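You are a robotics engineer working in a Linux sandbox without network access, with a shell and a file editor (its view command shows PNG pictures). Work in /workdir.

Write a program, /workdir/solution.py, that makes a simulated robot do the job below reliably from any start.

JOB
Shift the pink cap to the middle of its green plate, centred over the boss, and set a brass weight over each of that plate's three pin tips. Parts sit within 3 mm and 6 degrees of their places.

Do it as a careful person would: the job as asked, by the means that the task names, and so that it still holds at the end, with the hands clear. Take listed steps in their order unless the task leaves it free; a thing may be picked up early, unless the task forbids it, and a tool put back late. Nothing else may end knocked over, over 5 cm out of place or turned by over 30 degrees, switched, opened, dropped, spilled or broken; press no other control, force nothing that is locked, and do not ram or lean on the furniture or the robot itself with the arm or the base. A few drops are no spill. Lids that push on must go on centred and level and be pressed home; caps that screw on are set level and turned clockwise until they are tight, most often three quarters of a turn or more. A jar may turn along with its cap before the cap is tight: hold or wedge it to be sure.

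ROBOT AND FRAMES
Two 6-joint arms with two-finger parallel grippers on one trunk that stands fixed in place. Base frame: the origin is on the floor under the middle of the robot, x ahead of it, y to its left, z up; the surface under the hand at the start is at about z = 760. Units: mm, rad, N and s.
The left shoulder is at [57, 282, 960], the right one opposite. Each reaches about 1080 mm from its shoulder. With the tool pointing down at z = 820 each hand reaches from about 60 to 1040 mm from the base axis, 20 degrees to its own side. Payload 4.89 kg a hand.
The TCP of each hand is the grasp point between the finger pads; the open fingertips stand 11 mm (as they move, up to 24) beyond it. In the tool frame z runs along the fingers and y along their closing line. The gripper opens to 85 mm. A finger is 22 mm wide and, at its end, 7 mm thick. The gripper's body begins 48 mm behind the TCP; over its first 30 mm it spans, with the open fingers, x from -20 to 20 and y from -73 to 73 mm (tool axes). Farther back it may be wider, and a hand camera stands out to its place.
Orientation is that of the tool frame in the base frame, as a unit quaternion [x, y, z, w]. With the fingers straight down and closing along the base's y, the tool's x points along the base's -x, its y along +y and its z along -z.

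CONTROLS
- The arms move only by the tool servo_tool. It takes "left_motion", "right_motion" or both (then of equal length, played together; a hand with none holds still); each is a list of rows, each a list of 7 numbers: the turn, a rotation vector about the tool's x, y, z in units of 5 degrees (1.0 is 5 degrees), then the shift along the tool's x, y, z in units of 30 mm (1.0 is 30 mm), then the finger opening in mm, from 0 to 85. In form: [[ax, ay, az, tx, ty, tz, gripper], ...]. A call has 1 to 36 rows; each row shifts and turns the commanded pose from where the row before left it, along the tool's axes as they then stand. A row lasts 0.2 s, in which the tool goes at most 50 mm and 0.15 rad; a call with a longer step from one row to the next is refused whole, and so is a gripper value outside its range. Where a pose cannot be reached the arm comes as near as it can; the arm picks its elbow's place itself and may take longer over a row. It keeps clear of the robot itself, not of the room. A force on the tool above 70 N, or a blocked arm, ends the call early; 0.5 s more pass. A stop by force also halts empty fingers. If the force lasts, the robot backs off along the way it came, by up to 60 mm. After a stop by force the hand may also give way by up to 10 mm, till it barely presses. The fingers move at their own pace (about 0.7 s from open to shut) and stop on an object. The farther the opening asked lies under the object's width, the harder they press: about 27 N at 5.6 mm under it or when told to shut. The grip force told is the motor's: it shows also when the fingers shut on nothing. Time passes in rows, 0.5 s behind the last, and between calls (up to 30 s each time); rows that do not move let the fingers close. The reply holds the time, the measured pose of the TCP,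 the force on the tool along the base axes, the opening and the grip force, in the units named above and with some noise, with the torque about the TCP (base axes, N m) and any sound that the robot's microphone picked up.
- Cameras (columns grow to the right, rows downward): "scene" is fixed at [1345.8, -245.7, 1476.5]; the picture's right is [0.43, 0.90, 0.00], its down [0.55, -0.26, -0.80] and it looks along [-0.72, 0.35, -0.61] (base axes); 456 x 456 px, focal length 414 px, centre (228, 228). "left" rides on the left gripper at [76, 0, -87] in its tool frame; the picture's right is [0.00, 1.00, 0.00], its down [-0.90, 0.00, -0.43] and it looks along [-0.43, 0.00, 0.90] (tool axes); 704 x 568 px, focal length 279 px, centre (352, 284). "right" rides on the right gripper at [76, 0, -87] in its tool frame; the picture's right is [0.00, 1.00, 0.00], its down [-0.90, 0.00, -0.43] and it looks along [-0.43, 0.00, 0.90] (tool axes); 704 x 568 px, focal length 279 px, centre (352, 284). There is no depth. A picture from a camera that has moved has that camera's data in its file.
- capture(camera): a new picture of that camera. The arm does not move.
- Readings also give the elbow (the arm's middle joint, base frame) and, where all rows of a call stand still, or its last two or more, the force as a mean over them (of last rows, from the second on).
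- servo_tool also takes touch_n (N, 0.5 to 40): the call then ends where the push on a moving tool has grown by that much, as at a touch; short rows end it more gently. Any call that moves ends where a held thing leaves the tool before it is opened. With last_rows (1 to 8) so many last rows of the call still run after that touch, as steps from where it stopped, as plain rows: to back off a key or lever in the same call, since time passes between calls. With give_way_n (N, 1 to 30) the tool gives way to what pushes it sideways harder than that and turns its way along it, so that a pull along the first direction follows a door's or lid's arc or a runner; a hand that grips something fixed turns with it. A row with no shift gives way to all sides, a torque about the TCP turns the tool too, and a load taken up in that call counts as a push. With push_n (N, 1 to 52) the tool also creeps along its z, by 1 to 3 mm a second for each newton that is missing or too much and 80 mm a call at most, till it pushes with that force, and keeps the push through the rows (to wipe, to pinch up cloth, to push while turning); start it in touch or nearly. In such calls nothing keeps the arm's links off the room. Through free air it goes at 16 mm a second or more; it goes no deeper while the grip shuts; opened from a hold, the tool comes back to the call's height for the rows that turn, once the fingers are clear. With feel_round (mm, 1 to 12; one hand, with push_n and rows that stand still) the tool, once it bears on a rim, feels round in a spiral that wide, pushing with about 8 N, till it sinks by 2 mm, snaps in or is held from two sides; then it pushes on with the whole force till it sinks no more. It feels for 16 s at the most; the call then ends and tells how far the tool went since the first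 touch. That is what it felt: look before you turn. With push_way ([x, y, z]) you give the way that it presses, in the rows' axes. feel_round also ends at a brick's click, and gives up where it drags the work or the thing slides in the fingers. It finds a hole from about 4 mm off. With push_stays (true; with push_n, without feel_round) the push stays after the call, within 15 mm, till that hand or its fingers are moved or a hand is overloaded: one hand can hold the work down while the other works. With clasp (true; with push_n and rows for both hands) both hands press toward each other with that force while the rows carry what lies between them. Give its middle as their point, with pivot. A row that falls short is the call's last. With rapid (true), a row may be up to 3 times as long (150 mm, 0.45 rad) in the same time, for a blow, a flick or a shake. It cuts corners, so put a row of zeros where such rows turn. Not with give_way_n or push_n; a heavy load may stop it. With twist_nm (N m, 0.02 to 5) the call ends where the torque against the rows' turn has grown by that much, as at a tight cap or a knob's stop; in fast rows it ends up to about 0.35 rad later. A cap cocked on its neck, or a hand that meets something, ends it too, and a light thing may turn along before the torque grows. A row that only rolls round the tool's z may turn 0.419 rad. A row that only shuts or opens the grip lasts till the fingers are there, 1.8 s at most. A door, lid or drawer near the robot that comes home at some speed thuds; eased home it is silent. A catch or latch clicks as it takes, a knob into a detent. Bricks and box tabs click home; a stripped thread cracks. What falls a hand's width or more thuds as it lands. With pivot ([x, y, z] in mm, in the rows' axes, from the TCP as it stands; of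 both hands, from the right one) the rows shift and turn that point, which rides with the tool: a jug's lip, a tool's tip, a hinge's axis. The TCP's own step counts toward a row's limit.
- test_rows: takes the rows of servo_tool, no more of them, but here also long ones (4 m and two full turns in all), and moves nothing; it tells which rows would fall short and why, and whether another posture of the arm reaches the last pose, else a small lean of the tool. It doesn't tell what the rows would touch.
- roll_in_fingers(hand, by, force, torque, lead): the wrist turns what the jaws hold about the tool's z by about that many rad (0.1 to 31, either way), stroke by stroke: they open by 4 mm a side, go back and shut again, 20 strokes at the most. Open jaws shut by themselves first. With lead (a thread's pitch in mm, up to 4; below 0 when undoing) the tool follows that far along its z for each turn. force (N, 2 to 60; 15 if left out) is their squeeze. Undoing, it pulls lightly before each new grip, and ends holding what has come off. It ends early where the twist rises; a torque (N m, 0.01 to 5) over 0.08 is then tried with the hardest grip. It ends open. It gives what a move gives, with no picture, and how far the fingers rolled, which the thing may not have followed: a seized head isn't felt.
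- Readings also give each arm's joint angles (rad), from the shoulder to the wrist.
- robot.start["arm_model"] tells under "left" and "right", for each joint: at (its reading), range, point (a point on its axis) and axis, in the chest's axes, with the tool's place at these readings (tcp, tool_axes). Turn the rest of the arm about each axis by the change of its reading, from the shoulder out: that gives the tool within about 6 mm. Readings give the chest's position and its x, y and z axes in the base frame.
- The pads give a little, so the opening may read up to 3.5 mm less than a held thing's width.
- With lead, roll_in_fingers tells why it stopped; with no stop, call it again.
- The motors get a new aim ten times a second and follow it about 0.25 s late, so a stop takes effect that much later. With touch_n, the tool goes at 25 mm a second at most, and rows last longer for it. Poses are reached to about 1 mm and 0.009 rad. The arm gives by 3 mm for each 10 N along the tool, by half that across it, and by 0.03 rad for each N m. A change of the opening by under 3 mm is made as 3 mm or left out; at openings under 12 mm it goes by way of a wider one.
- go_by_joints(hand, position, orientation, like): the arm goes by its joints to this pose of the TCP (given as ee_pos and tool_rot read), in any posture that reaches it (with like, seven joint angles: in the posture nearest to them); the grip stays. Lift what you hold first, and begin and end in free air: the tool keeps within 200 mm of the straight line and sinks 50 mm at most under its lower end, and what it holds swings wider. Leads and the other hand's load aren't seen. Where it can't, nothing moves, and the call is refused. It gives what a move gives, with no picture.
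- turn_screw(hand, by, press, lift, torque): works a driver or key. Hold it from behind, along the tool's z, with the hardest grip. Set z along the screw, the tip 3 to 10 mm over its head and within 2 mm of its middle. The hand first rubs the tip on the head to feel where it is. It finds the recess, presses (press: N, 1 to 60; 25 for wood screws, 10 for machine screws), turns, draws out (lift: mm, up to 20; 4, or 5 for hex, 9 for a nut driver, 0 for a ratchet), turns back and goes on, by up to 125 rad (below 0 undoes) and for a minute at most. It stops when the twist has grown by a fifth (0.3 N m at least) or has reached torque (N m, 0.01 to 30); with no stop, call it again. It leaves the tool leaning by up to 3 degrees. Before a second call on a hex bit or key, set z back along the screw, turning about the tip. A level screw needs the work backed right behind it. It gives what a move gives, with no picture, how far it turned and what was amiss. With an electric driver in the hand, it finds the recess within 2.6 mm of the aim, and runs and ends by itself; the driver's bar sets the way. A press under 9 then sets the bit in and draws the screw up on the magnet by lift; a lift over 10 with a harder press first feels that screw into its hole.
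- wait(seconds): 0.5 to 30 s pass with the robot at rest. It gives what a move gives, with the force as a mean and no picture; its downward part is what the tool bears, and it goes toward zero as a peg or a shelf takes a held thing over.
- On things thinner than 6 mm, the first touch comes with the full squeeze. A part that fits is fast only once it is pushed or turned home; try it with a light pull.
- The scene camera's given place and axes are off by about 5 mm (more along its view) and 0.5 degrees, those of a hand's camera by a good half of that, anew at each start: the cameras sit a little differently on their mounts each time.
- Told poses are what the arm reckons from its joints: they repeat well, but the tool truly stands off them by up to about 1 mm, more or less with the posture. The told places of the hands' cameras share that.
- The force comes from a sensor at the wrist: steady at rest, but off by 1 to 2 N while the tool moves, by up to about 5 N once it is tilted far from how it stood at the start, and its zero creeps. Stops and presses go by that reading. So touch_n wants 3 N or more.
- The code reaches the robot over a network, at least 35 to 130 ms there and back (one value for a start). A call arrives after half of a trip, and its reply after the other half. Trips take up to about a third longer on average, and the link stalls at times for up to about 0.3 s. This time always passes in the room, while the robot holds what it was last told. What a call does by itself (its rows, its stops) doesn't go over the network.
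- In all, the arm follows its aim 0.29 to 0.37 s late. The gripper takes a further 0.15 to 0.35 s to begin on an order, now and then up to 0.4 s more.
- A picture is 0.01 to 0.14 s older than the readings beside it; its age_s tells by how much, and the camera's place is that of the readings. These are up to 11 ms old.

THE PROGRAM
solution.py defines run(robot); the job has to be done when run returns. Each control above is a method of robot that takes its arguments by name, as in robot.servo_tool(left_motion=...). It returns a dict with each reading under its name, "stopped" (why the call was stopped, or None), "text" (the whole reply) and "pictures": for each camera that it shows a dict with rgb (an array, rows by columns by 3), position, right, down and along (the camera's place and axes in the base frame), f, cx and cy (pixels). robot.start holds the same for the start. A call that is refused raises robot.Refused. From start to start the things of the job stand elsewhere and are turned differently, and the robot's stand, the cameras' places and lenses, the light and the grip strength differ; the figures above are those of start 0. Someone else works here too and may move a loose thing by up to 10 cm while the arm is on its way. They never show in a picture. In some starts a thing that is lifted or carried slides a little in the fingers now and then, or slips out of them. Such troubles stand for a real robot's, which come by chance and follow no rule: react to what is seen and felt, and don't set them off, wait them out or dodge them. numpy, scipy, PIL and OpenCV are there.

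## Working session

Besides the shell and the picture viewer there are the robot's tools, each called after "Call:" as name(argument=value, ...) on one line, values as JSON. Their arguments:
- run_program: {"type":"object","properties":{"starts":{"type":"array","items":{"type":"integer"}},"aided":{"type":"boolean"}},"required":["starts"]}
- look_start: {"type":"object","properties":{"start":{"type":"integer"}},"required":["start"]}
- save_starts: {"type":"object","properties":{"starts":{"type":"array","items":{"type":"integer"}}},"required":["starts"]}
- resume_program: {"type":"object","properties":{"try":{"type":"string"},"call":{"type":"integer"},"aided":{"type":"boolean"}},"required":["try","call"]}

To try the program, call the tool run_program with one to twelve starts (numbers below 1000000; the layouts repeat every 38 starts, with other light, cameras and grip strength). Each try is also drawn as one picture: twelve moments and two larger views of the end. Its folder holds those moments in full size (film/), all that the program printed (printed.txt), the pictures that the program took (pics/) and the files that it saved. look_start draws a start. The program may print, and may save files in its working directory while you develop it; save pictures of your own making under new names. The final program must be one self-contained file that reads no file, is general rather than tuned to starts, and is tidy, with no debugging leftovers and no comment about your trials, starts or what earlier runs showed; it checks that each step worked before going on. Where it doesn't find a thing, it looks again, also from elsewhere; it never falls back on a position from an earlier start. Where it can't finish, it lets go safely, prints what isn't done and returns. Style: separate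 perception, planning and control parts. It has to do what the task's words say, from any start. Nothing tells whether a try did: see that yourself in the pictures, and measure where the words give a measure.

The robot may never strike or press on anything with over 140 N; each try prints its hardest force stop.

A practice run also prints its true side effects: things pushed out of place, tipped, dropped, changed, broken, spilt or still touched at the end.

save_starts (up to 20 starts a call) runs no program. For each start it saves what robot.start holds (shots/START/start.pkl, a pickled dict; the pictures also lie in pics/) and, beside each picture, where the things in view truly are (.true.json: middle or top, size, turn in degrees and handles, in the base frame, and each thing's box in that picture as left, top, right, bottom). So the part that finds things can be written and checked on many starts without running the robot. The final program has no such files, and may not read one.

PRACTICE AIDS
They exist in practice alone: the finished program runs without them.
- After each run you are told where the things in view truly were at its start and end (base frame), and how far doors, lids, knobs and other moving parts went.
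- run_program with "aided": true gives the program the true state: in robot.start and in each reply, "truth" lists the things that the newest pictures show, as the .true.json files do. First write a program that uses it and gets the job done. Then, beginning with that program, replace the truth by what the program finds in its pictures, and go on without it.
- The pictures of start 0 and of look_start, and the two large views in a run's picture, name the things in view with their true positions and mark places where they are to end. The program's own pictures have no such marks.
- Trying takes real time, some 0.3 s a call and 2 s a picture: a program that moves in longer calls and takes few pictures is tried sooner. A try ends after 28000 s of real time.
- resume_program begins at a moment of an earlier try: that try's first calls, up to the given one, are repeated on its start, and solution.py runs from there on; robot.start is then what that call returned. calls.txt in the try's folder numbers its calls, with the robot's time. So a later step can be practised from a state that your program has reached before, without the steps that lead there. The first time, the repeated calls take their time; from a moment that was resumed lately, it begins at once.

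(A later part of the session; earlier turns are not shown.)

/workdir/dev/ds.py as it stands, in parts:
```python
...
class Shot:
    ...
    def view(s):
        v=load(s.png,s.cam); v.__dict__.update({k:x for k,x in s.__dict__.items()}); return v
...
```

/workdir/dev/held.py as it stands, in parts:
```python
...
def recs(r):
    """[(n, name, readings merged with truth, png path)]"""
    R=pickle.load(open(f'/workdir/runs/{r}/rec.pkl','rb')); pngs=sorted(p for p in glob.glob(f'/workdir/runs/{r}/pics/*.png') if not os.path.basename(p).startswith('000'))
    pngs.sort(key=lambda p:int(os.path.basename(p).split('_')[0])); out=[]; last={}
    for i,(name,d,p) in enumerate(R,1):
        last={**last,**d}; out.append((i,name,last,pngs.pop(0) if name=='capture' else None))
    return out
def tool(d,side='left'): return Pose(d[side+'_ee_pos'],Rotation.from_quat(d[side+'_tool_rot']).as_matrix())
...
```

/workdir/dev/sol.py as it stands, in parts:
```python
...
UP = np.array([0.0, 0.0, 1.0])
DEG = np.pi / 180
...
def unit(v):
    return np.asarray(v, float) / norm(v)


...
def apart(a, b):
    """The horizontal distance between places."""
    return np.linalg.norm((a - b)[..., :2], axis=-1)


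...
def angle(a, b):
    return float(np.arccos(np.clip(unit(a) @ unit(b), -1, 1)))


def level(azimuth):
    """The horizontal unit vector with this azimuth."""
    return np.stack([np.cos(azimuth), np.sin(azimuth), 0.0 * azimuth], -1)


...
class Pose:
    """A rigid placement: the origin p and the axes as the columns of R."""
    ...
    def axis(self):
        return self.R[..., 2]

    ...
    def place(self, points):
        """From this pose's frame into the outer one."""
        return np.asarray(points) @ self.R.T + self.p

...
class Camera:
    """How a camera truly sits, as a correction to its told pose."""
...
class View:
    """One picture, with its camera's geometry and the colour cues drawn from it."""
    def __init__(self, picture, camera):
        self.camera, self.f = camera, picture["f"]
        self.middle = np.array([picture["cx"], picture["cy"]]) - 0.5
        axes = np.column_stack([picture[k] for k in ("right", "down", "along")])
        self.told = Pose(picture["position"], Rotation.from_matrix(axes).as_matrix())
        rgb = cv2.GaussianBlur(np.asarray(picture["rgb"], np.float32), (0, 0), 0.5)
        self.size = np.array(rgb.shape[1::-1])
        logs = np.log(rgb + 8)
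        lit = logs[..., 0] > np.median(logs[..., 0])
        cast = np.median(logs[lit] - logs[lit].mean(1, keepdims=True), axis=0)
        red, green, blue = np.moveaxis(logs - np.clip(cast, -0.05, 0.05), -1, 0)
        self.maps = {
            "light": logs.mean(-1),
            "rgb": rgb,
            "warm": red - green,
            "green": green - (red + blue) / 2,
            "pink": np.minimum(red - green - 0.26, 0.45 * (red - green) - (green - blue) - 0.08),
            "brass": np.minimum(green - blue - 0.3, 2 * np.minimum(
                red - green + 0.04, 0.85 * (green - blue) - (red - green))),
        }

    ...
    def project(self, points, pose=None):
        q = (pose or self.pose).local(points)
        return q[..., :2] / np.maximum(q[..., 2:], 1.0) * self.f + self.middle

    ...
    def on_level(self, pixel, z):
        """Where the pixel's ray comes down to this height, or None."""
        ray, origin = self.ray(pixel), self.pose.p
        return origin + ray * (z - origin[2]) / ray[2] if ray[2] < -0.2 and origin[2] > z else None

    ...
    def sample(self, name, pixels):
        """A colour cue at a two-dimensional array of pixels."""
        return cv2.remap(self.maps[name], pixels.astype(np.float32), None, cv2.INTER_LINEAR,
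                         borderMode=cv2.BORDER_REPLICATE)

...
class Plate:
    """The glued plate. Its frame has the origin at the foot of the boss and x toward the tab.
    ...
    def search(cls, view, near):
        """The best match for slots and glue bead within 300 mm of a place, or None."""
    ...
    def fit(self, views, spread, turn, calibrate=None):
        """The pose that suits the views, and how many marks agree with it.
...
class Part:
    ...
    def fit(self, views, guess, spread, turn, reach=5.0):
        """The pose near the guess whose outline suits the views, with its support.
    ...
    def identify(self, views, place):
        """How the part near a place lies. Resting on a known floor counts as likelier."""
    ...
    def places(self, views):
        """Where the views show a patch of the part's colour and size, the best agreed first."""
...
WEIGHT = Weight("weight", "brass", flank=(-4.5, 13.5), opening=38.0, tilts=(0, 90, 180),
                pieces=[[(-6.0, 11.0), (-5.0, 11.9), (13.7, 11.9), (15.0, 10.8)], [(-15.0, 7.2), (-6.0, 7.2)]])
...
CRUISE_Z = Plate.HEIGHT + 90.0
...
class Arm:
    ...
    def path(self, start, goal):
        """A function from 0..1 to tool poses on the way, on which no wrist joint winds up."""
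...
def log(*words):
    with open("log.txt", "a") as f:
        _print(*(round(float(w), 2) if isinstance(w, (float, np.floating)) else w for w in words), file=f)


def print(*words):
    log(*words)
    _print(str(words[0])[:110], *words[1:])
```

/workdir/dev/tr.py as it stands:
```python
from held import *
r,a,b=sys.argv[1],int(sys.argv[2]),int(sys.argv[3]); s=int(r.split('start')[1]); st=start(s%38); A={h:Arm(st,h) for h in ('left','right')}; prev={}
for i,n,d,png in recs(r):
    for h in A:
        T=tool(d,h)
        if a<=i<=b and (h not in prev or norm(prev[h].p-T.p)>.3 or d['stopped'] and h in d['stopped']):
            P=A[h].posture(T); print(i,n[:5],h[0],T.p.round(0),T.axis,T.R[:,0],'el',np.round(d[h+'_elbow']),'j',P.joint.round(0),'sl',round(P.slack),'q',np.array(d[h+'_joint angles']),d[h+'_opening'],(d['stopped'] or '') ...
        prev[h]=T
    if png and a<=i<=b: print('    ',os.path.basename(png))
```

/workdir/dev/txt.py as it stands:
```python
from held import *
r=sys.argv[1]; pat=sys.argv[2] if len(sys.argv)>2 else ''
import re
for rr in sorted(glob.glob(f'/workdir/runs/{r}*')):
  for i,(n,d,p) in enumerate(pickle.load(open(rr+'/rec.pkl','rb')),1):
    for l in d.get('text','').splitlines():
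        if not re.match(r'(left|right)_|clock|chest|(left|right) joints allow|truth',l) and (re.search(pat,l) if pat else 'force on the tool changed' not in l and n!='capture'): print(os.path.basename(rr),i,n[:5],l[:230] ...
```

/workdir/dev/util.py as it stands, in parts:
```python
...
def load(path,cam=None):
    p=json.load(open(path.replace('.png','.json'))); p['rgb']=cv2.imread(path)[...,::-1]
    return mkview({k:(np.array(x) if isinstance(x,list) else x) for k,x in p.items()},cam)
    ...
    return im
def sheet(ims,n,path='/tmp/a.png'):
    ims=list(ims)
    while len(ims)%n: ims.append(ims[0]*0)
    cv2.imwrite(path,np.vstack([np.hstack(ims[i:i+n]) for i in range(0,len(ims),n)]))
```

View /workdir/runs/026_start196/film.png

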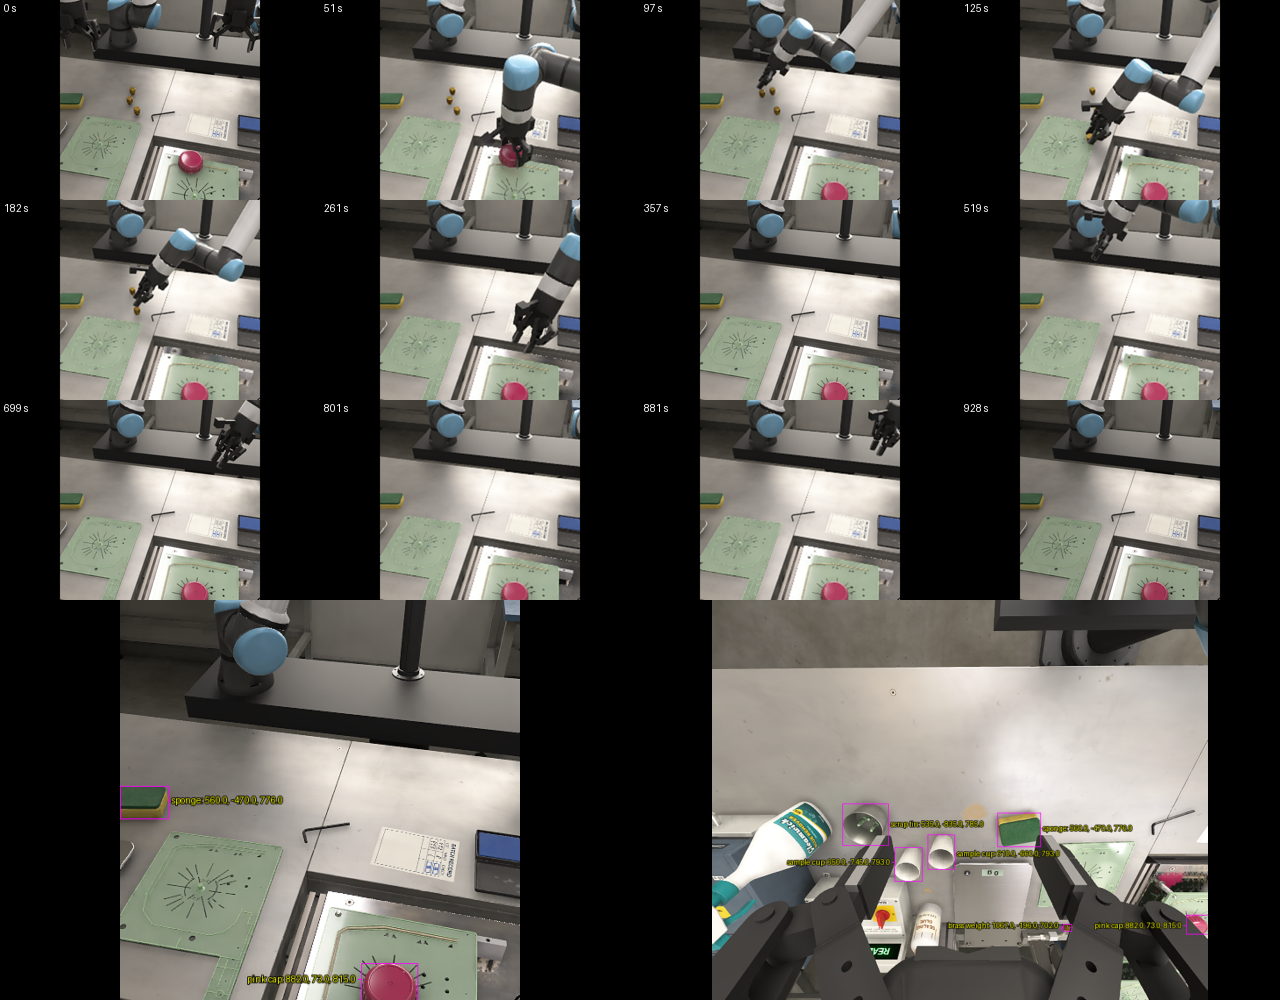

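```bash
cd /workdir; python - <<'E'
import sys; sys.path.insert(0,'dev')
import os; os.chdir('dev')
from held import *
import json
def crop(r,n,p,half=45,S=400):
    f=glob.glob(f'/workdir/runs/{r}/pics/{n:03d}_*.png')[0]; im=cv2.imread(f); j=json.load(open(f[:-3]+'json'))
    return im,j,f
im,j,f=crop('026_start200',106,None); print(j)
ims=[]
def one(r,n,p,mm=45):
    im,j,f=crop(r,n,p)
    R=np.column_stack([j[k] for k in ('right','down','along')]); q=(np.array(p)-j['position'])@R
    u=q[:2]/q[2]*j['f']+[j['cx'],j['cy']]; h=mm*j['f']/q[2]; s=200/h
    M=np.array([[s,0,200-s*u[0]],[0,s,200-s*u[1]]]); o=cv2.warpAffine(im,M,(400,400),flags=cv2.INTER_CUBIC)
    cv2.putText(o,f'{r[-3:]} {n}',(5,20),0,.6,(0,255,255),2); ims.append(o)
for n in (106,108,110,114): one('026_start200',n,(741,32,775))
one('026_start200',117,(1078,181,835))
for n in (132,134,136): one('026_start200',n,(1081,173,820))
cv2.imwrite('/tmp/a.png',np.vstack([np.hstack(ims[:4]),np.hstack(ims[4:])]))
E
```

```text
{'position': [781.8, 179.5, 1006.2], 'right': [-0.7645, -0.6446, 0.0021], 'down': [-0.6427, 0.762, -0.0796], 'along': [0.0497, -0.0622, -0.9968], 'f': 278.9, 'cx': 352.0, 'cy': 284.0, 'age_s': 0.049}
```

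View /tmp/a.png

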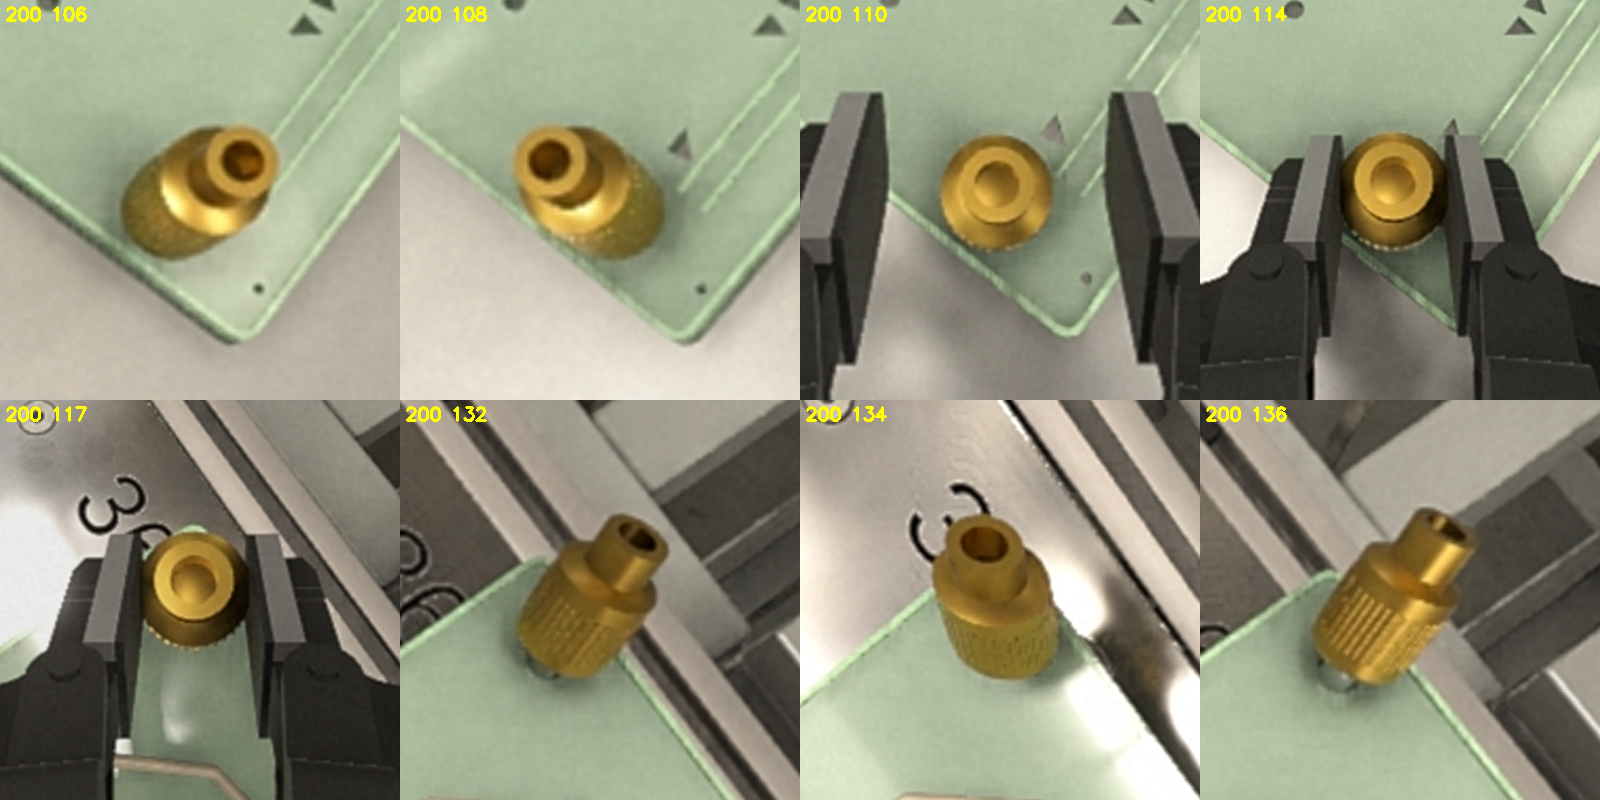

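```bash
cd /workdir; grep -v '^neighbour\|^audit' runs/026_start204/log.txt | cut -c1-170 | sed -n '5,70p'; cat > dev/crops.py <<'E'
from held import *
import json
def one(r,n,p,mm=45,S=400):
    f=glob.glob(f'/workdir/runs/{r}/pics/{n:03d}_*.png')[0]; im=cv2.imread(f); j=json.load(open(f[:-3]+'json'))
    R=np.column_stack([j[k] for k in ('right','down','along')]); q=(np.array(p)-j['position'])@R
    u=q[:2]/q[2]*j['f']+[j['cx'],j['cy']]; h=mm*j['f']/q[2]; s=S/2/h
    M=np.array([[s,0,S/2-s*u[0]],[0,s,S/2-s*u[1]]]); o=cv2.warpAffine(im,M,(S,S),flags=cv2.INTER_CUBIC)
    cv2.putText(o,f'{r[-3:]} {n}',(5,20),0,.6,(0,255,255),2); return o
def sheet(ims,n=4):
    while len(ims)%n: ims.append(ims[0]*0)
    cv2.imwrite('/tmp/a.png',np.vstack([np.hstack(ims[i:i+n]) for i in range(0,len(ims),n)]))
E
```

```text
slid [ 0.03 -0.09  0.22] 0.01
put cap True [ 0.3  -0.49  1.02] slack 33.32
inspect weight [403.35 -50.3  784.  ] [396.53 -43.61 780.  ] [397.67 -43.37 775.59] [0. 0. 1.] 1.03
move left 1.87 [1027.54   80.77  817.04] [-0.  0.  1.] pick [393.04 -36.98 794.84] [ 0.34 -0.46 -0.82] [ 0.48 -0.66  0.57] put [ 0.46 -0.34 -0.82] [ 0.66 -0.48  0.57]
pick weight [ 0.    0.38 -0.11] held [-4.17  0.38 22.56] planned [-4.33  0.22 20.47] 23.5 27.7
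Trouble: stopped in row 4 (left hand): the held thing left the tool.
inspect weight [406.4  -33.7  775.59] [436.19  -6.02 776.  ] [436.3   -7.06 775.52] [-0. -0. -1.] 1.04
move left 8.78 [460.86 175.46 771.9 ] [-0.5   0.87  0.  ] pick [439.82 -20.2  790.73] [-0.11  0.41 -0.91] [ 0.23 -0.88 -0.42] put [-0.45  0.78 -0.42] [-0.21  0.37  0.91]
pick weight [ 0.15 -0.38 -0.01] held [-4.36  0.44 19.33] planned [-6.27  0.05 19.7 ] 23.5 26.4
Trouble: stopped in row 29 (left hand): the held thing left the tool.
inspect weight [436.3   -7.06 775.52] [448.86 -44.99 780.  ] [449.5  -44.69 775.57] [ 0. -0.  1.] 1.08
move left 1.72 [1027.54   80.77  817.04] [-0.  0.  1.] pick [446.3  -37.49 794.82] [ 0.23 -0.52 -0.82] [ 0.33 -0.75  0.57] put [ 0.46 -0.34 -0.82] [ 0.66 -0.48  0.57]
pick weight [ 0.15  0.34 -0.1 ] held [-3.93  0.37 20.82] planned [-4.38  0.27 20.43] 24.1 25.8
slid [ 0.05 -0.05 -0.69] 0.0
put weight True [-0.5   0.28  0.89] slack 24.7
inspect weight [ 449.07 -240.69  788.  ] [ 445.53 -238.4   780.  ] [ 446.31 -238.2   775.48] [-0. -0.  1.] 1.11
move left 1.58 [1027.81  198.07  817.04] [-0.  0.  1.] pick [ 445.23 -233.11  795.88] [ 0.09 -0.41 -0.91] [ 0.19 -0.89  0.42] put [ 0.37 -0.21 -0.91] [ 0.78 -0.45  0.42]
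pick weight [0.15 1.01 0.  ] held [-2.73  0.31 21.88] planned [-3.03  0.36 21.09] 24.1 27.5
Trouble: stopped in row 9 (left hand): the held thing left the tool.
inspect weight [ 446.31 -238.2   775.48] [ 369.59 -182.49  772.  ] [ 369.04 -183.57  772.57] [0.17 0.99 0.  ] 1.05
move left 6.68 [1027.81  198.07  817.04] [-0.  0.  1.] pick [ 372.13 -165.8   791.91] [-0.1  -0.57 -0.82] [ 0.14  0.81 -0.57] put [ 0.75 -0.33 -0.57] [ 0.52 -0.23  0.82]
pick weight [-0.04  0.15  0.01] held [-3.2   0.3  26.95] planned [-3.8   0.06 26.27] 24.1 27.2
Trouble: stopped in row 7 (left hand): the held thing left the tool.
inspect weight [ 372.   -165.6   772.57] [ 372.31 -176.84  772.  ] [ 371.55 -178.3   772.44] [ 0.21  0.98 -0.  ] 1.07
move left 6.69 [1027.81  198.07  817.04] [-0.  0.  1.] pick [ 375.27 -160.65  791.78] [-0.12 -0.56 -0.82] [ 0.17  0.8  -0.57] put [ 0.75 -0.33 -0.57] [ 0.52 -0.23  0.82]
pick weight [0.11 0.11 0.04] held [-4.72  0.35 27.33] planned [-3.8  -0.09 26.26] 24.1 27.0
Trouble: stopped in row 7 (left hand): the held thing left the tool.
inspect weight [ 434.3  -138.7   772.44] [ 391.75 -169.31  772.  ] [ 392.67 -170.68  772.6 ] [ 0.09  1.   -0.  ] 0.96
move left 6.67 [1027.81  198.07  817.04] [-0.  0.  1.] pick [ 394.36 -152.72  791.93] [-0.05 -0.57 -0.82] [ 0.08  0.82 -0.57] put [ 0.75 -0.33 -0.57] [ 0.52 -0.23  0.82]
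pick weight [ 0.23 -0.15 -0.06] held [-3.97  0.34 27.01] planned [-3.58 -0.24 26.11] 24.1 27.2
Trouble: stopped in row 4 (left hand): the held thing left the tool.
inspect weight [ 403.7 -149.4  772.6] [ 335.38 -148.3   776.  ] [ 335.1  -149.11  775.58] [ 0. -0. -1.] 1.01
move left 8.59 [410.86 175.57 771.9 ] [-0.5   0.87  0.  ] pick [ 337.23 -162.54  790.78] [-0.07  0.42 -0.91] [ 0.14 -0.9  -0.42] put [-0.45  0.78 -0.42] [-0.21  0.37  0.9
pick weight [ 0.45 -0.19 -0.04] held [-4.84  0.04 19.98] planned [-6.13  0.42 19.64] 24.1 26.2
slid [-0.27  1.06 -1.94] 0.0
put weight True [-0.02 -0.07 -1.5 ] slack 226.22
inspect weight [410.86 175.57 771.9 ] [405.8  172.59 772.  ] [406.15 170.58 772.61] [-0.5   0.86 -0.  ] 1.03
move right 7.84 [406.15 170.58 775.  ] [0. 0. 1.] pick [400.16 182.87 792.16] [ 0.17 -0.39 -0.9 ] [-0.48  0.77 -0.42] put [-0.32  0.85 -0.42] [-0.15  0.39  0.91]
calibrated right 3 [932.09 173.9  801.13] 497 [0.15 3.79 4.16]
pick weight [ 0.52 -0.6  -0.25] held [-3.41 -0.65 23.69] planned [-3.37 -0.15 23.18] 23.5 27.1
slid [-0.07  0.   -0.06] 0.0
put weight True [0.01 0.08 0.96] slack 354.95
inspect weight [406.15 170.58 775.  ] [400.8  169.53 772.  ] [406.2  171.   775.36] [-0.  0.  1.] 0.85
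move left 3.31 [1027.81  198.07  817.04] [-0.  0.  1.] pick [408.79 175.51 795.76] [-0.21 -0.37 -0.91] [-0.45 -0.78  0.42] put [ 0.37 -0.21 -0.91] [ 0.78 -0.45  0.42]
pick weight [-0.04  0.68 -0.04] held [-2.92  0.31 20.24] planned [-3.39 -0.37 20.92] 23.5 26.9
slid [ 0.09 -0.07 -6.69] 0.0
put weight True [-0.31  0.15  0.12] slack 25.43
inspect weight [649.62 106.68 780.  ] [648.49 110.84 772.  ] [649.98 110.54 772.51] [-0.72  0.69 -0.  ] 1.06
move left 5.39 [815.85  81.55 817.04] [-0.  0.  1.] pick [640.12 119.95 792.09] [ 0.31 -0.29 -0.91] [-0.66  0.63 -0.42] put [ 0.32 -0.85 -0.42] [ 0.15 -0.39  0.91]
pick weight [-0.04 -0.11 -0.08] held [-4.5   0.3  23.29] planned [-4.03  0.11 23.49] 23.5 27.3
slid [-0.02  0.11  0.31] 0.0
Trouble: the left hand did not get where it was sent.
inspect weight [649.98 110.54 772.51] [646.96 112.94 772.  ] [648.54 112.82 772.63] [-0.72  0.7   0.  ] 1.06
move left 5.62 [815.85  81.55 817.04] [-0.  0.  1.] pick [638.79 122.35 792.21] [ 0.3  -0.3  -0.91] [-0.65  0.63 -0.42] put [-0.14 -0.89 -0.42] [-0.07 -0.42  0.91]
pick weight [-0.26  0.04 -0.01] held [-4.87  0.39 24.54] planned [-4.27  0.16 23.6 ] 23.5 27.6
Trouble: stopped in row 8 (left hand): the held thing left the tool.
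inspect weight [639.   122.7  772.63] [631.15 124.79 772.  ] [632.58 124.3  772.41] [-0.7   0.72  0.  ] 0.97
move left 5.63 [815.85  81.55 817.04] [-0.  0.  1.] pick [623.09 134.09 792.  ] [ 0.29 -0.3  -0.91] [-0.63  0.65 -0.42] put [-0.14 -0.89 -0.42] [-0.07 -0.42  0.91]
pick weight [ 0.08 -0.11 -0.01] held [-4.42  0.27 23.83] planned [-3.96  0.02 23.45] 24.1 27.7
slid [-0.25 -1.37  0.19] 0.0
put weight True [ 0.28 -0.46  1.21] slack 117.71
round [-1.06 -0.28  1.15] stopped in row 4 (left hand): it sank and bears again, or is held from two sides; the commanded pose is now the measured one
round2 True [-0.96 -0.38  1.05] [-2.2, 0.9, 0.5]
Done: the cap and the three weights are in place.
```

```bash
cd /workdir/dev; python txt.py 026_start204 | grep -v 'held thing\|sank\|first touch' | cut -c1-220; python tr.py 026_start204 244 258 | cut -c1-200; python - <<'E'
import pickle
r=pickle.load(open('/workdir/runs/026_start204/rec.pkl','rb'))
for i in range(246,256):
    n,d,p=r[i-1]
    print(i,n,d.get('left_contact_force'),d.get('left_wrist_torque'))
E
```

```text
026_start204 57 servo heard: thud
026_start204 135 servo heard: thud
026_start204 249 servo the left forearm leant on something, up to 8 N
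026_start204 251 servo the left forearm leant on something, up to 70 N
026_start204 251 servo hardest press of base, trunk or arm so far: 70 N
026_start204 252 servo the left forearm leant on something, up to 70 N
026_start204 252 servo hardest press of base, trunk or arm so far: 70 N
026_start204 253 servo the left forearm leant on something, up to 35 N
026_start204 253 servo hardest press of base, trunk or arm so far: 70 N
026_start204 254 servo hardest press of base, trunk or arm so far: 70 N
026_start204 255 servo hardest press of base, trunk or arm so far: 70 N
026_start204 256 servo hardest press of base, trunk or arm so far: 70 N
026_start204 257 servo hardest press of base, trunk or arm so far: 70 N
026_start204 259 servo hardest press of base, trunk or arm so far: 70 N
026_start204 261 servo hardest press of base, trunk or arm so far: 70 N
026_start204 263 servo hardest press of base, trunk or arm so far: 70 N
026_start204 264 servo hardest press of base, trunk or arm so far: 70 N
026_start204 266 servo hardest press of base, trunk or arm so far: 70 N
026_start204 267 servo hardest press of base, trunk or arm so far: 70 N
026_start204 268 servo hardest press of base, trunk or arm so far: 70 N
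026_start204 269 servo hardest press of base, trunk or arm so far: 70 N
026_start204 271 servo hardest press of base, trunk or arm so far: 70 N
026_start204 273 servo hardest press of base, trunk or arm so far: 70 N
026_start204 275 servo hardest press of base, trunk or arm so far: 70 N
026_start204 276 servo hardest press of base, trunk or arm so far: 70 N
026_start204 278 servo hardest press of base, trunk or arm so far: 70 N
026_start204 279 servo hardest press of base, trunk or arm so far: 70 N
026_start204 281 servo hardest press of base, trunk or arm so far: 70 N
026_start204 282 servo hardest press of base, trunk or arm so far: 70 N
026_start204 283 servo hardest press of base, trunk or arm so far: 70 N
026_start204 284 servo hardest press of base, trunk or arm so far: 70 N
026_start204 285 servo hardest press of base, trunk or arm so far: 70 N
026_start204 286 servo hardest press of base, trunk or arm so far: 70 N
026_start204 287 servo hardest press of base, trunk or arm so far: 70 N
026_start204 289 servo hardest press of base, trunk or arm so far: 70 N
026_start204 291 servo hardest press of base, trunk or arm so far: 70 N
026_start204 292 servo hardest press of base, trunk or arm so far: 70 N
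     285_left.png
245 servo l [640. 118. 791.] [ 0.3  -0.29 -0.91] [-0.66  0.63 -0.42] el [ 297.  369. 1309.] j [475. 206. 975.] sl 369 q [ 0.18  0.61  0.    1.98  2.96  1.33 -0.53] 37.7 
     288_left.png
248 servo l [639. 118. 821.] [ 0.3  -0.29 -0.91] [-0.66  0.63 -0.42] el [ 274.  373. 1324.] j [ 475.  206. 1005.] sl 368 q [ 0.18  0.54  0.    1.98  2.89  1.34 -0.53] 23.5 
249 servo l [809.  98. 850.] [ 0.32 -0.85 -0.42] [ 0.15 -0.39  0.91] el [ 408.  422. 1204.] j [650. 302. 893.] sl 226 q [-0.03  0.96  0.    1.53  3.11  0.54  2.27] 23.5 
     292_left.png
251 servo l [811.  98. 851.] [ 0.32 -0.85 -0.41] [ 0.13 -0.39  0.91] el [ 411.  423. 1200.] j [652. 301. 892.] sl 224 q [-0.03  0.97  0.    1.51  3.12  0.54  2.26] 23.5 
251 servo r [ 358. -610. 1102.] [-0. -0. -1.] [-1.  0.  0.] el [ -30. -284. 1353.] j [ 301. -528. 1344.] sl 370 q [-0.94 -0.39  0.    1.98  1.59  1.58 -0.94] 38.0 
252 servo l [810.  97. 850.] [ 0.32 -0.85 -0.41] [ 0.14 -0.39  0.91] el [ 409.  422. 1202.] j [651. 301. 891.] sl 225 q [-0.03  0.96  0.    1.52  3.11  0.54  2.26] 23.5 
252 servo r [ 360. -610. 1102.] [-0.01 -0.   -1.  ] [-1.    0.    0.01] el [ -30. -284. 1353.] j [ 303. -528. 1344.] sl 369 q [-0.94 -0.39  0.    1.98  1.59  1.58 -0.94] 38.0 
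253 servo l [640. 122. 813.] [ 0.3  -0.29 -0.91] [-0.66  0.63 -0.41] el [ 279.  373. 1321.] j [476. 208. 998.] sl 368 q [ 0.18  0.56  0.    1.98  2.9   1.34 -0.54] 23.5 
253 servo r [ 360. -609. 1102.] [-0.01 -0.   -1.  ] [-1.    0.    0.01] el [ -30. -284. 1353.] j [ 303. -527. 1344.] sl 369 q [-0.94 -0.39  0.    1.98  1.59  1.58 -0.94] 38.0 
254 servo l [640. 122. 791.] [ 0.3  -0.29 -0.91] [-0.66  0.63 -0.41] el [ 296.  370. 1310.] j [476. 208. 977.] sl 370 q [ 0.18  0.6   0.    1.98  2.95  1.34 -0.54] 23.5 stopped in row 15 (left hand): 
256 servo l [639. 122. 830.] [ 0.3  -0.29 -0.91] [-0.66  0.63 -0.41] el [ 266.  375. 1329.] j [ 476.  208. 1016.] sl 367 q [ 0.18  0.52  0.    1.98  2.85  1.34 -0.54] 38.0 
257 servo l [656. 276. 892.] [ 0.35 -0.36 -0.86] [ 0.6  -0.62  0.51] el [ 201.  435. 1361.] j [ 478.  349. 1068.] sl 401 q [-0.15  0.34  0.    2.08  2.74  1.15  2.26] 38.0 
     300_left.png
246 servo_tool [0.2, -0.1, -1.0] [0.01, -0.04, 0.0]
247 capture None None
248 servo_tool [-0.1, 0.0, -2.4] [-0.03, -0.09, 0.0]
249 servo_tool [-2.0, 0.8, -2.1] [-0.19, -0.2, 0.2]
250 capture None None
251 servo_tool [-2.1, 0.8, -2.4] [-0.26, -0.2, 0.2]
252 servo_tool [-2.1, 0.7, -2.4] [-0.23, -0.2, 0.21]
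253 servo_tool [-0.4, -0.3, -1.9] [0.03, -0.09, 0.03]
254 servo_tool [-0.5, 0.3, -0.2] [-0.05, -0.08, 0.01]
255 servo_tool [0.0, 0.2, -0.8] [-0.04, -0.06, 0.0]
```

```bash
cd /workdir/dev; cat > ws.py <<'E'
# dataset of weight inspections: views + logged pose
from crops import *
import re
def V(png,cam):
    j=json.load(open(png[:-3]+'json')); j['rgb']=cv2.imread(png)[...,::-1]; return View(j,cam)
def cases(r):
    """(place, pose, score, [pngs]) for each logged inspection that was accepted"""
    out=[]
    R=recs(r); caps=[(i,png,tool(d,os.path.basename(png)[4:-4]) if 'scene' not in png else None,d) for i,n,d,png in R if png]
    L=[l for l in open(f'/workdir/runs/{r}/log.txt')]
    k=0
    for a,l in enumerate(L):
        if l.startswith('inspect weight') and float(l.split()[-1])>0.66 and a+1<len(L):
            v=[np.array([float(x) for x in g.split()]) for g in re.findall(r'\[(.*?)\]',l)]
            out.append((v[1],v[2],v[3],float(l.split()[-1])))
    return out,caps
if __name__=='__main__':
    ims=[]
    for r,ns,p in (('026_start204',None,(436.3,-7.06,775.5)),('026_start204',None,(369,-183.6,772.5)),('026_start204',None,(449.5,-44.7,775.5)),('026_start196',None,(703.5,-166.7,779.7)),('026_start199',None,(540,-108,775)),('026_start203',None,(646,-161,775))):
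        o,caps=cases(r)
        # the view just before the pick at this place and the two before it
        k=[k for k,c in enumerate(caps) if c[2] is not None and apart(c[2].p,np.array(p))<22 and 825<c[2].p[2]<850][0]
        for c in caps[k-2:k+2]: ims.append(one(r,int(os.path.basename(c[1])[:3]),p,30,200))
    sheet(ims,8)
E
python ws.py
```

```text
(no output)
```

View /tmp/a.png

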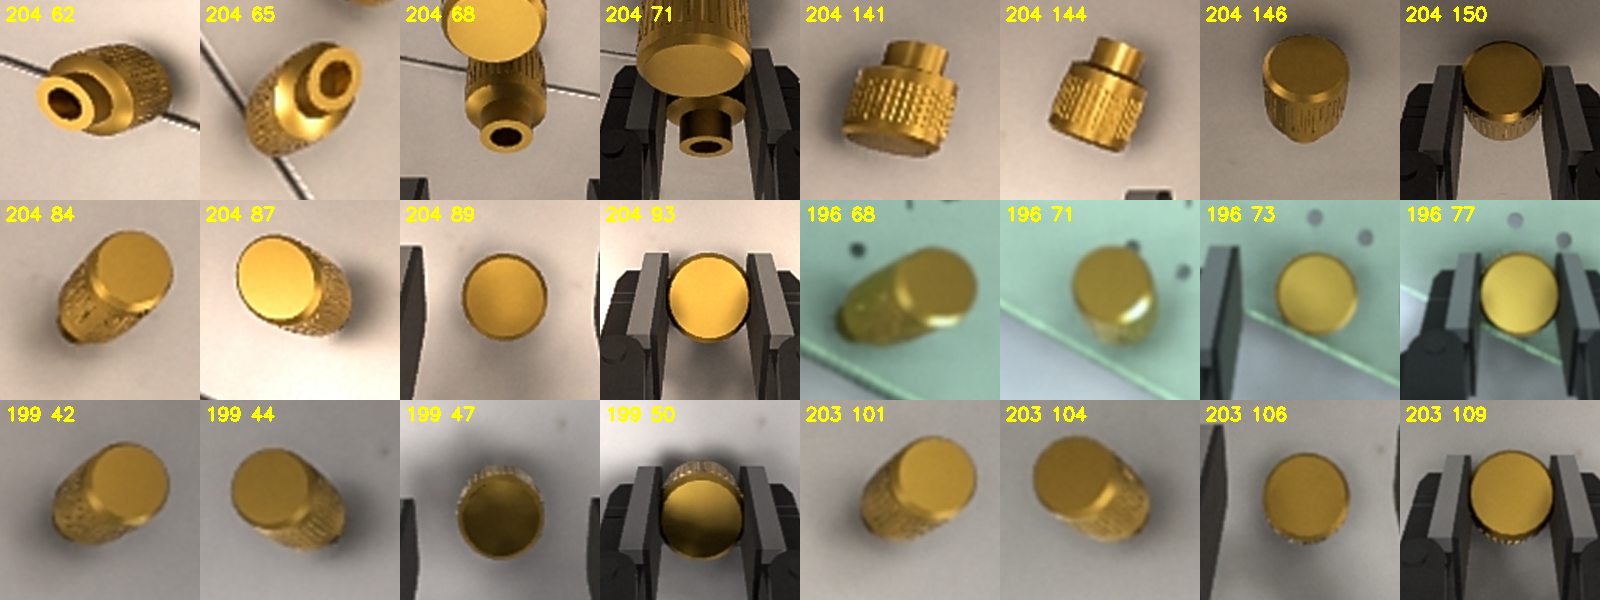

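```bash
cd /workdir/dev; cat util.py | head -30; nproc; cat > ws2.py <<'E'
from ws import *
from multiprocessing import Pool
def calib(r):
    o,caps=cases(r); cam=Camera()
    l=open(f'/workdir/runs/{r}/log.txt').readline().split()
    side,n=l[1],int(l[2]); p=np.array([float(x) for x in re.search(r'\[(.*?)\]',' '.join(l)).group(1).split()])
    pl=Plate.search(V(caps[0][1],cam),p)
    if pl is None: return None
    pl=Plate(Pose(np.r_[pl.pose.p[:2],Plate.HEIGHT],pl.pose.R))
    pose,ag=pl.fit([V(c[1],cam) for c in caps[1:1+n]],8.0,3*DEG,calibrate=cam)
    return side,cam,pose,caps,o
def pairs(r):
    try: c=calib(r)
    except Exception as e: print(r,e); return []
    if c is None: return []
    side,cam,pose,caps,o=c; out=[]
    for a,b in zip(caps,caps[1:]):
        if a[2] is None or b[2] is None or side not in a[1] or side not in b[1]: continue
        if abs(a[2].p[2]-CRUISE_Z)<3 and abs(b[2].p[2]-CRUISE_Z)<3 and 150<apart(a[2].p,b[2].p)<300 and angle(a[2].R[:,1],b[2].R[:,1])<.05:
            views=[V(a[1],cam),V(b[1],cam)]; mid=np.mean([v.on_level(v.middle+[0,-.3*v.f],775) for v in views],0)
            for pl in WEIGHT.places(views)[:4]:
                if apart(pl,mid)<170:
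                    s=WEIGHT.identify(views,pl)
                    if s.score>.55: out.append((r,[a[1],b[1]],cam.correction.p,cam.correction.R,pl,s.pose.p,s.pose.R,s.score))
    return out
if __name__=='__main__':
    rs=[os.path.basename(d) for d in sorted(glob.glob('/workdir/runs/02[2-6]*')) if os.path.exists(d+'/rec.pkl')]
    with Pool(4) as P: out=sum(P.map(pairs,rs),[])
    pickle.dump(out,open('/tmp/ws.pkl','wb')); print(len(out))
E
time OMP_NUM_THREADS=1 OPENBLAS_NUM_THREADS=1 python ws2.py
```

```text
import pickle,json,glob,os,cv2,numpy as np,time
from sol import *
import builtins; print=builtins.print
np.set_printoptions(suppress=True,precision=2,linewidth=200)
def truth(s):
    seen={}
    for c in ('scene','left','right'):
        for t in json.load(open(f'/workdir/shots/{s}/pics/000_{c}.true.json'))['things']:
            seen[(t['name'],tuple(t['centre']))]=t
    return list(seen.values())
def off(s): return np.array([t for t in truth(s%38) if t['name']=='hex key'][0]['centre'])-[650,65,762]
def start(s): return pickle.load(open(f'/workdir/shots/{s}/start.pkl','rb'))
def mkview(p,cam=None):
    v=View(p,cam or Camera()); v.rgb=p['rgb']; return v
def load(path,cam=None):
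    p=json.load(open(path.replace('.png','.json'))); p['rgb']=cv2.imread(path)[...,::-1]
    return mkview({k:(np.array(x) if isinstance(x,list) else x) for k,x in p.items()},cam)
def draw(v,part,pose,size=300,pad=1.5):
    pts,n=part.outline(v,pose); at=v.project(pose.place(pts)); g=part.edges(v,at,n,3); f=np.isfinite(g); px=at+n*g[:,None]; c=at.mean(0); r=max(abs(at-c).max()*pad,12); k=size/2/r
    M=np.array([[k,0,size/2-c[0]*k],[0,k,size/2-c[1]*k]]); im=cv2.warpAffine(v.rgb[...,::-1].copy(),M,(size,size),flags=cv2.INTER_CUBIC)
    for q in at: cv2.circle(im,tuple(map(int,(q-c)*k+size/2)),1,(0,255,0),-1)
    for q in px[f]: cv2.circle(im,tuple(map(int,(q-c)*k+size/2)),1,(255,100,0),-1)
    return im
def sheet(ims,n,path='/tmp/a.png'):
    ims=list(ims)
    while len(ims)%n: ims.append(ims[0]*0)
    cv2.imwrite(path,np.vstack([np.hstack(ims[i:i+n]) for i in range(0,len(ims),n)]))
2
419
real	3m7.829s
user	5m56.237s
sys	0m1.518s
```

```bash
cd /workdir/dev; cat > ws3.py <<'E'
from ws import *
D=pickle.load(open('/tmp/ws.pkl','rb'))
def vs(d):
    cam=Camera(); cam.correction=Pose(d[2],d[3]); return [V(p,cam) for p in d[1]]
def rough(view,pose):
    facing=unit(view.pose.p-pose.p)@pose.axis
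    circle=level(np.arange(24)*np.pi/12)
    face=np.stack([circle*r+UP*np.sign(facing)*15 for r in (1.5,3,4.5,6.0)])
    light=view.sample('light',view.project(pose.place(face)))
    return facing,float(light.std()),float(np.median(light[3])-np.median(light[:2]))
if __name__=='__main__':
  rows=[]
  for k,d in enumerate(D):
    P=Pose(d[5],d[6]); R=[rough(v,P) for v in vs(d)]
    rows.append((k,d[0][-3:],P.p.round(0),round(P.axis[2],2),round(d[7],2),np.round(R,2).tolist()))
  up=[r for r in rows if r[3]>.9]
  print(len(up),np.percentile([np.mean([x[1] for x in r[5]]) for r in up],[5,25,50,75,90,95,99]))
  for r in sorted(up,key=lambda r:-np.mean([x[1] for x in r[5]]))[:24]: print(*r)
  print()
  for r in rows:
    if r[3]<=.9: print(*r)
E
python ws3.py
```

```text
368 [0.01 0.01 0.02 0.03 0.03 0.07 0.25]
366 200 [741.  32. 775.] 1.0 0.98 [[0.83, 0.52, 0.12], [0.85, 0.51, -0.57]]
288 270 [584. -67. 775.] 1.0 0.8 [[0.79, 0.03, -0.01], [0.97, 0.63, -0.01]]
210 194 [584. -66. 775.] 1.0 0.71 [[0.77, 0.03, 0.0], [0.97, 0.55, -0.44]]
372 200 [546.  89. 775.] 1.0 0.62 [[0.89, 0.33, -0.03], [0.84, 0.25, 0.01]]
365 200 [546.  90. 775.] 1.0 0.81 [[0.8, 0.02, -0.01], [0.93, 0.45, 0.05]]
68 173 [ 458. -104.  775.] 1.0 0.76 [[0.76, 0.02, 0.01], [0.98, 0.43, -0.01]]
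69 173 [ 458. -104.  775.] 1.0 0.76 [[0.76, 0.02, -0.0], [0.98, 0.43, -0.0]]
266 214 [602. -20. 775.] 1.0 0.81 [[0.74, 0.02, -0.0], [0.98, 0.42, -0.21]]
268 214 [602. -21. 775.] 1.0 0.76 [[0.74, 0.02, -0.0], [0.98, 0.34, 0.01]]
271 214 [601. -21. 775.] 1.0 0.75 [[0.98, 0.35, 0.0], [0.74, 0.01, -0.0]]
374 200 [547.  89. 775.] 1.0 0.63 [[0.89, 0.33, 0.07], [0.83, 0.01, -0.0]]
378 200 [547.  89. 775.] 1.0 0.57 [[0.89, 0.16, 0.05], [0.82, 0.16, -0.0]]
179 191 [499.  28. 775.] 1.0 0.66 [[0.92, 0.28, 0.0], [0.84, 0.01, 0.0]]
159 188 [403.  24. 775.] 1.0 0.78 [[0.78, 0.02, -0.0], [0.92, 0.26, -0.04]]
213 194 [584. -66. 775.] 1.0 0.72 [[0.77, 0.03, -0.01], [0.97, 0.23, -0.01]]
376 200 [547.  89. 775.] 1.0 0.59 [[0.89, 0.25, 0.08], [0.82, 0.01, 0.0]]
340 196 [980. 100. 817.] 1.0 0.81 [[0.99, 0.17, -0.03], [0.7, 0.04, -0.01]]
317 196 [980. 100. 817.] 1.0 0.83 [[0.99, 0.18, -0.01], [0.7, 0.03, 0.0]]
229 194 [584. -65. 775.] 1.0 0.71 [[0.77, 0.03, -0.0], [0.97, 0.12, -0.0]]
12 t12 [979.  77. 816.] 1.0 0.79 [[0.75, 0.01, -0.0], [0.57, 0.13, 0.0]]
23 t12 [979.  77. 816.] 1.0 0.78 [[0.75, 0.02, 0.0], [0.57, 0.11, 0.0]]
231 194 [584. -66. 775.] 1.0 0.69 [[0.97, 0.11, -0.0], [0.83, 0.02, 0.0]]
360 200 [545.  89. 775.] 1.0 0.95 [[0.79, 0.03, -0.0], [0.92, 0.1, -0.02]]
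20 t12 [978.  78. 817.] 1.0 0.82 [[0.79, 0.02, -0.01], [0.7, 0.08, 0.01]]

2 t11 [962. 109. 814.] -0.0 0.82 [[0.5, 0.02, 0.0], [-0.52, 0.59, 0.87]]
3 t11 [409. 174. 773.] -0.0 0.89 [[0.0, 0.27, -0.26], [-0.28, 0.35, -0.19]]
10 t12 [981. 196. 817.] -1.0 0.64 [[-0.99, 0.02, 0.01], [-0.62, 0.29, -0.5]]
19 t12 [981. 196. 817.] -1.0 0.67 [[-0.98, 0.04, -0.01], [-0.61, 0.07, 0.03]]
30 rt5 [ 737. -180.  776.] 0.0 0.91 [[-0.12, 0.16, -0.16], [0.61, 0.02, 0.01]]
36 rt5 [657. -64. 772.] -0.0 0.95 [[0.05, 0.12, -0.0], [0.24, 0.06, 0.07]]
44 rt9 [1046.  183.  772.] -0.0 0.69 [[0.24, 0.08, -0.05], [0.64, 0.5, -0.01]]
47 rt9 [ 602. -132.  772.] 0.0 0.75 [[-0.4, 0.45, 0.85], [0.26, 0.02, 0.02]]
49 rt9 [1049.  183.  772.] -0.0 0.8 [[0.17, 0.33, -0.54], [0.6, 0.04, -0.0]]
53 rt9 [433. 202. 772.] -0.0 0.66 [[0.15, 0.08, -0.06], [-0.51, 0.24, 0.15]]
55 rt9 [1052.  183.  772.] -0.0 0.72 [[0.25, 0.36, -0.2], [0.6, 0.43, 0.09]]
86 175 [630. 104. 775.] -1.0 0.91 [[-0.81, 0.53, 1.08], [-0.93, 0.5, 0.45]]
87 175 [412. 276. 772.] 0.0 0.95 [[0.09, 0.1, 0.03], [-0.58, 0.82, 1.65]]
88 175 [415. 254. 773.] -0.0 0.89 [[-0.01, 0.3, -0.14], [-0.49, 0.8, 1.26]]
89 175 [449. 266. 773.] -0.0 0.89 [[0.13, 0.18, 0.2], [-0.44, 0.82, 0.82]]
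111 178 [ 532. -312.  772.] -0.0 0.85 [[0.14, 0.19, 0.15], [0.26, 0.02, 0.01]]
151 186 [ 670. -174.  772.] 0.0 1.04 [[-0.34, 0.33, 0.33], [-0.68, 0.61, 1.34]]
183 191 [578. -13. 772.] 0.0 0.97 [[-0.38, 0.35, -0.19], [-0.57, 0.66, 1.42]]
262 214 [745. -80. 772.] -0.0 1.01 [[0.21, 0.04, 0.01], [0.63, 0.02, 0.0]]
265 214 [ 700. -138.  772.] 0.0 1.05 [[-0.14, 0.19, 0.13], [0.43, 0.02, 0.0]]
297 195 [ 454. -215.  773.] 0.0 0.99 [[-0.27, 0.16, 0.07], [-0.02, 0.07, -0.09]]
300 195 [ 456. -220.  772.] 0.0 0.95 [[-0.41, 0.37, 0.45], [-0.13, 0.04, 0.03]]
314 196 [1067. -194.  704.] -0.44 0.89 [[-0.74, 0.42, 0.49], [-0.87, 0.38, 0.66]]
315 196 [1068. -196.  702.] 0.27 0.61 [[0.14, 0.06, -0.0], [-0.16, 0.08, 0.05]]
318 196 [1067. -195.  703.] -0.43 0.9 [[-0.76, 0.4, 0.6], [-0.9, 0.3, 0.6]]
319 196 [1069. -189.  710.] -0.71 0.61 [[-0.89, 0.1, 0.05], [-0.59, 0.09, 0.1]]
323 196 [1068. -195.  703.] -0.41 0.9 [[-0.76, 0.38, 0.79], [-0.79, 0.38, 0.82]]
324 196 [1068. -195.  703.] -0.42 0.89 [[-0.76, 0.38, 0.78], [-0.79, 0.38, 0.83]]
326 196 [1067. -195.  703.] -0.43 0.88 [[-0.75, 0.36, 0.62], [-0.88, 0.27, 0.63]]
327 196 [1067. -195.  703.] -0.43 0.88 [[-0.75, 0.36, 0.62], [-0.88, 0.27, 0.63]]
331 196 [1067. -195.  703.] -0.44 0.85 [[-0.76, 0.35, 0.51], [-0.89, 0.31, 0.71]]
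332 196 [1067. -195.  703.] -0.44 0.85 [[-0.75, 0.35, 0.51], [-0.89, 0.31, 0.71]]
337 196 [1067. -195.  703.] -0.44 0.91 [[-0.74, 0.42, 0.51], [-0.87, 0.33, 0.65]]
338 196 [1067. -196.  702.] -0.19 0.71 [[-0.46, 0.48, 0.46], [-0.67, 0.41, 0.08]]
341 196 [1067. -194.  704.] -0.42 0.85 [[-0.75, 0.39, 0.64], [-0.89, 0.31, 0.59]]
342 196 [1069. -189.  710.] -0.73 0.59 [[-0.91, 0.09, -0.0], [-0.63, 0.12, -0.0]]
346 196 [1068. -195.  703.] -0.42 0.91 [[-0.78, 0.36, 0.7], [-0.79, 0.38, 0.82]]
347 196 [1068. -195.  703.] -0.42 0.91 [[-0.78, 0.36, 0.7], [-0.79, 0.38, 0.81]]
367 200 [1082.  173.  821.] -0.85 0.92 [[-0.76, 0.38, 0.86], [-0.32, 0.47, 0.68]]
368 200 [1082.  173.  821.] -0.86 0.89 [[-0.33, 0.47, 0.66], [-0.66, 0.54, 1.17]]
382 201 [ 509. -306.  772.] -0.0 0.98 [[0.67, 0.03, -0.0], [0.55, 0.02, 0.0]]
383 201 [ 508. -306.  773.] 0.0 0.96 [[0.67, 0.03, -0.02], [0.55, 0.02, 0.0]]
397 204 [436.  -7. 776.] -1.0 1.04 [[-0.89, 0.51, 1.08], [-0.79, 0.87, 1.85]]
400 204 [ 369. -184.  773.] 0.0 1.05 [[0.29, 0.06, 0.01], [0.02, 0.07, 0.05]]
401 204 [ 372. -178.  772.] -0.0 1.07 [[0.5, 0.02, 0.0], [-0.03, 0.23, -0.33]]
402 204 [ 393. -171.  773.] -0.0 0.96 [[0.53, 0.02, 0.01], [0.22, 0.03, 0.0]]
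403 204 [ 335. -149.  776.] -1.0 1.0 [[-0.75, 0.51, 1.08], [-0.99, 0.27, 0.42]]
404 204 [406. 171. 773.] -0.0 1.03 [[0.01, 0.18, 0.02], [-0.29, 0.55, 0.87]]
405 204 [650. 111. 773.] -0.0 1.06 [[0.29, 0.02, -0.01], [0.28, 0.02, 0.0]]
406 204 [649. 113. 773.] 0.0 1.06 [[0.32, 0.02, -0.02], [0.29, 0.03, 0.03]]
407 204 [633. 124. 772.] 0.0 0.97 [[0.32, 0.02, -0.01], [0.2, 0.04, -0.02]]
```

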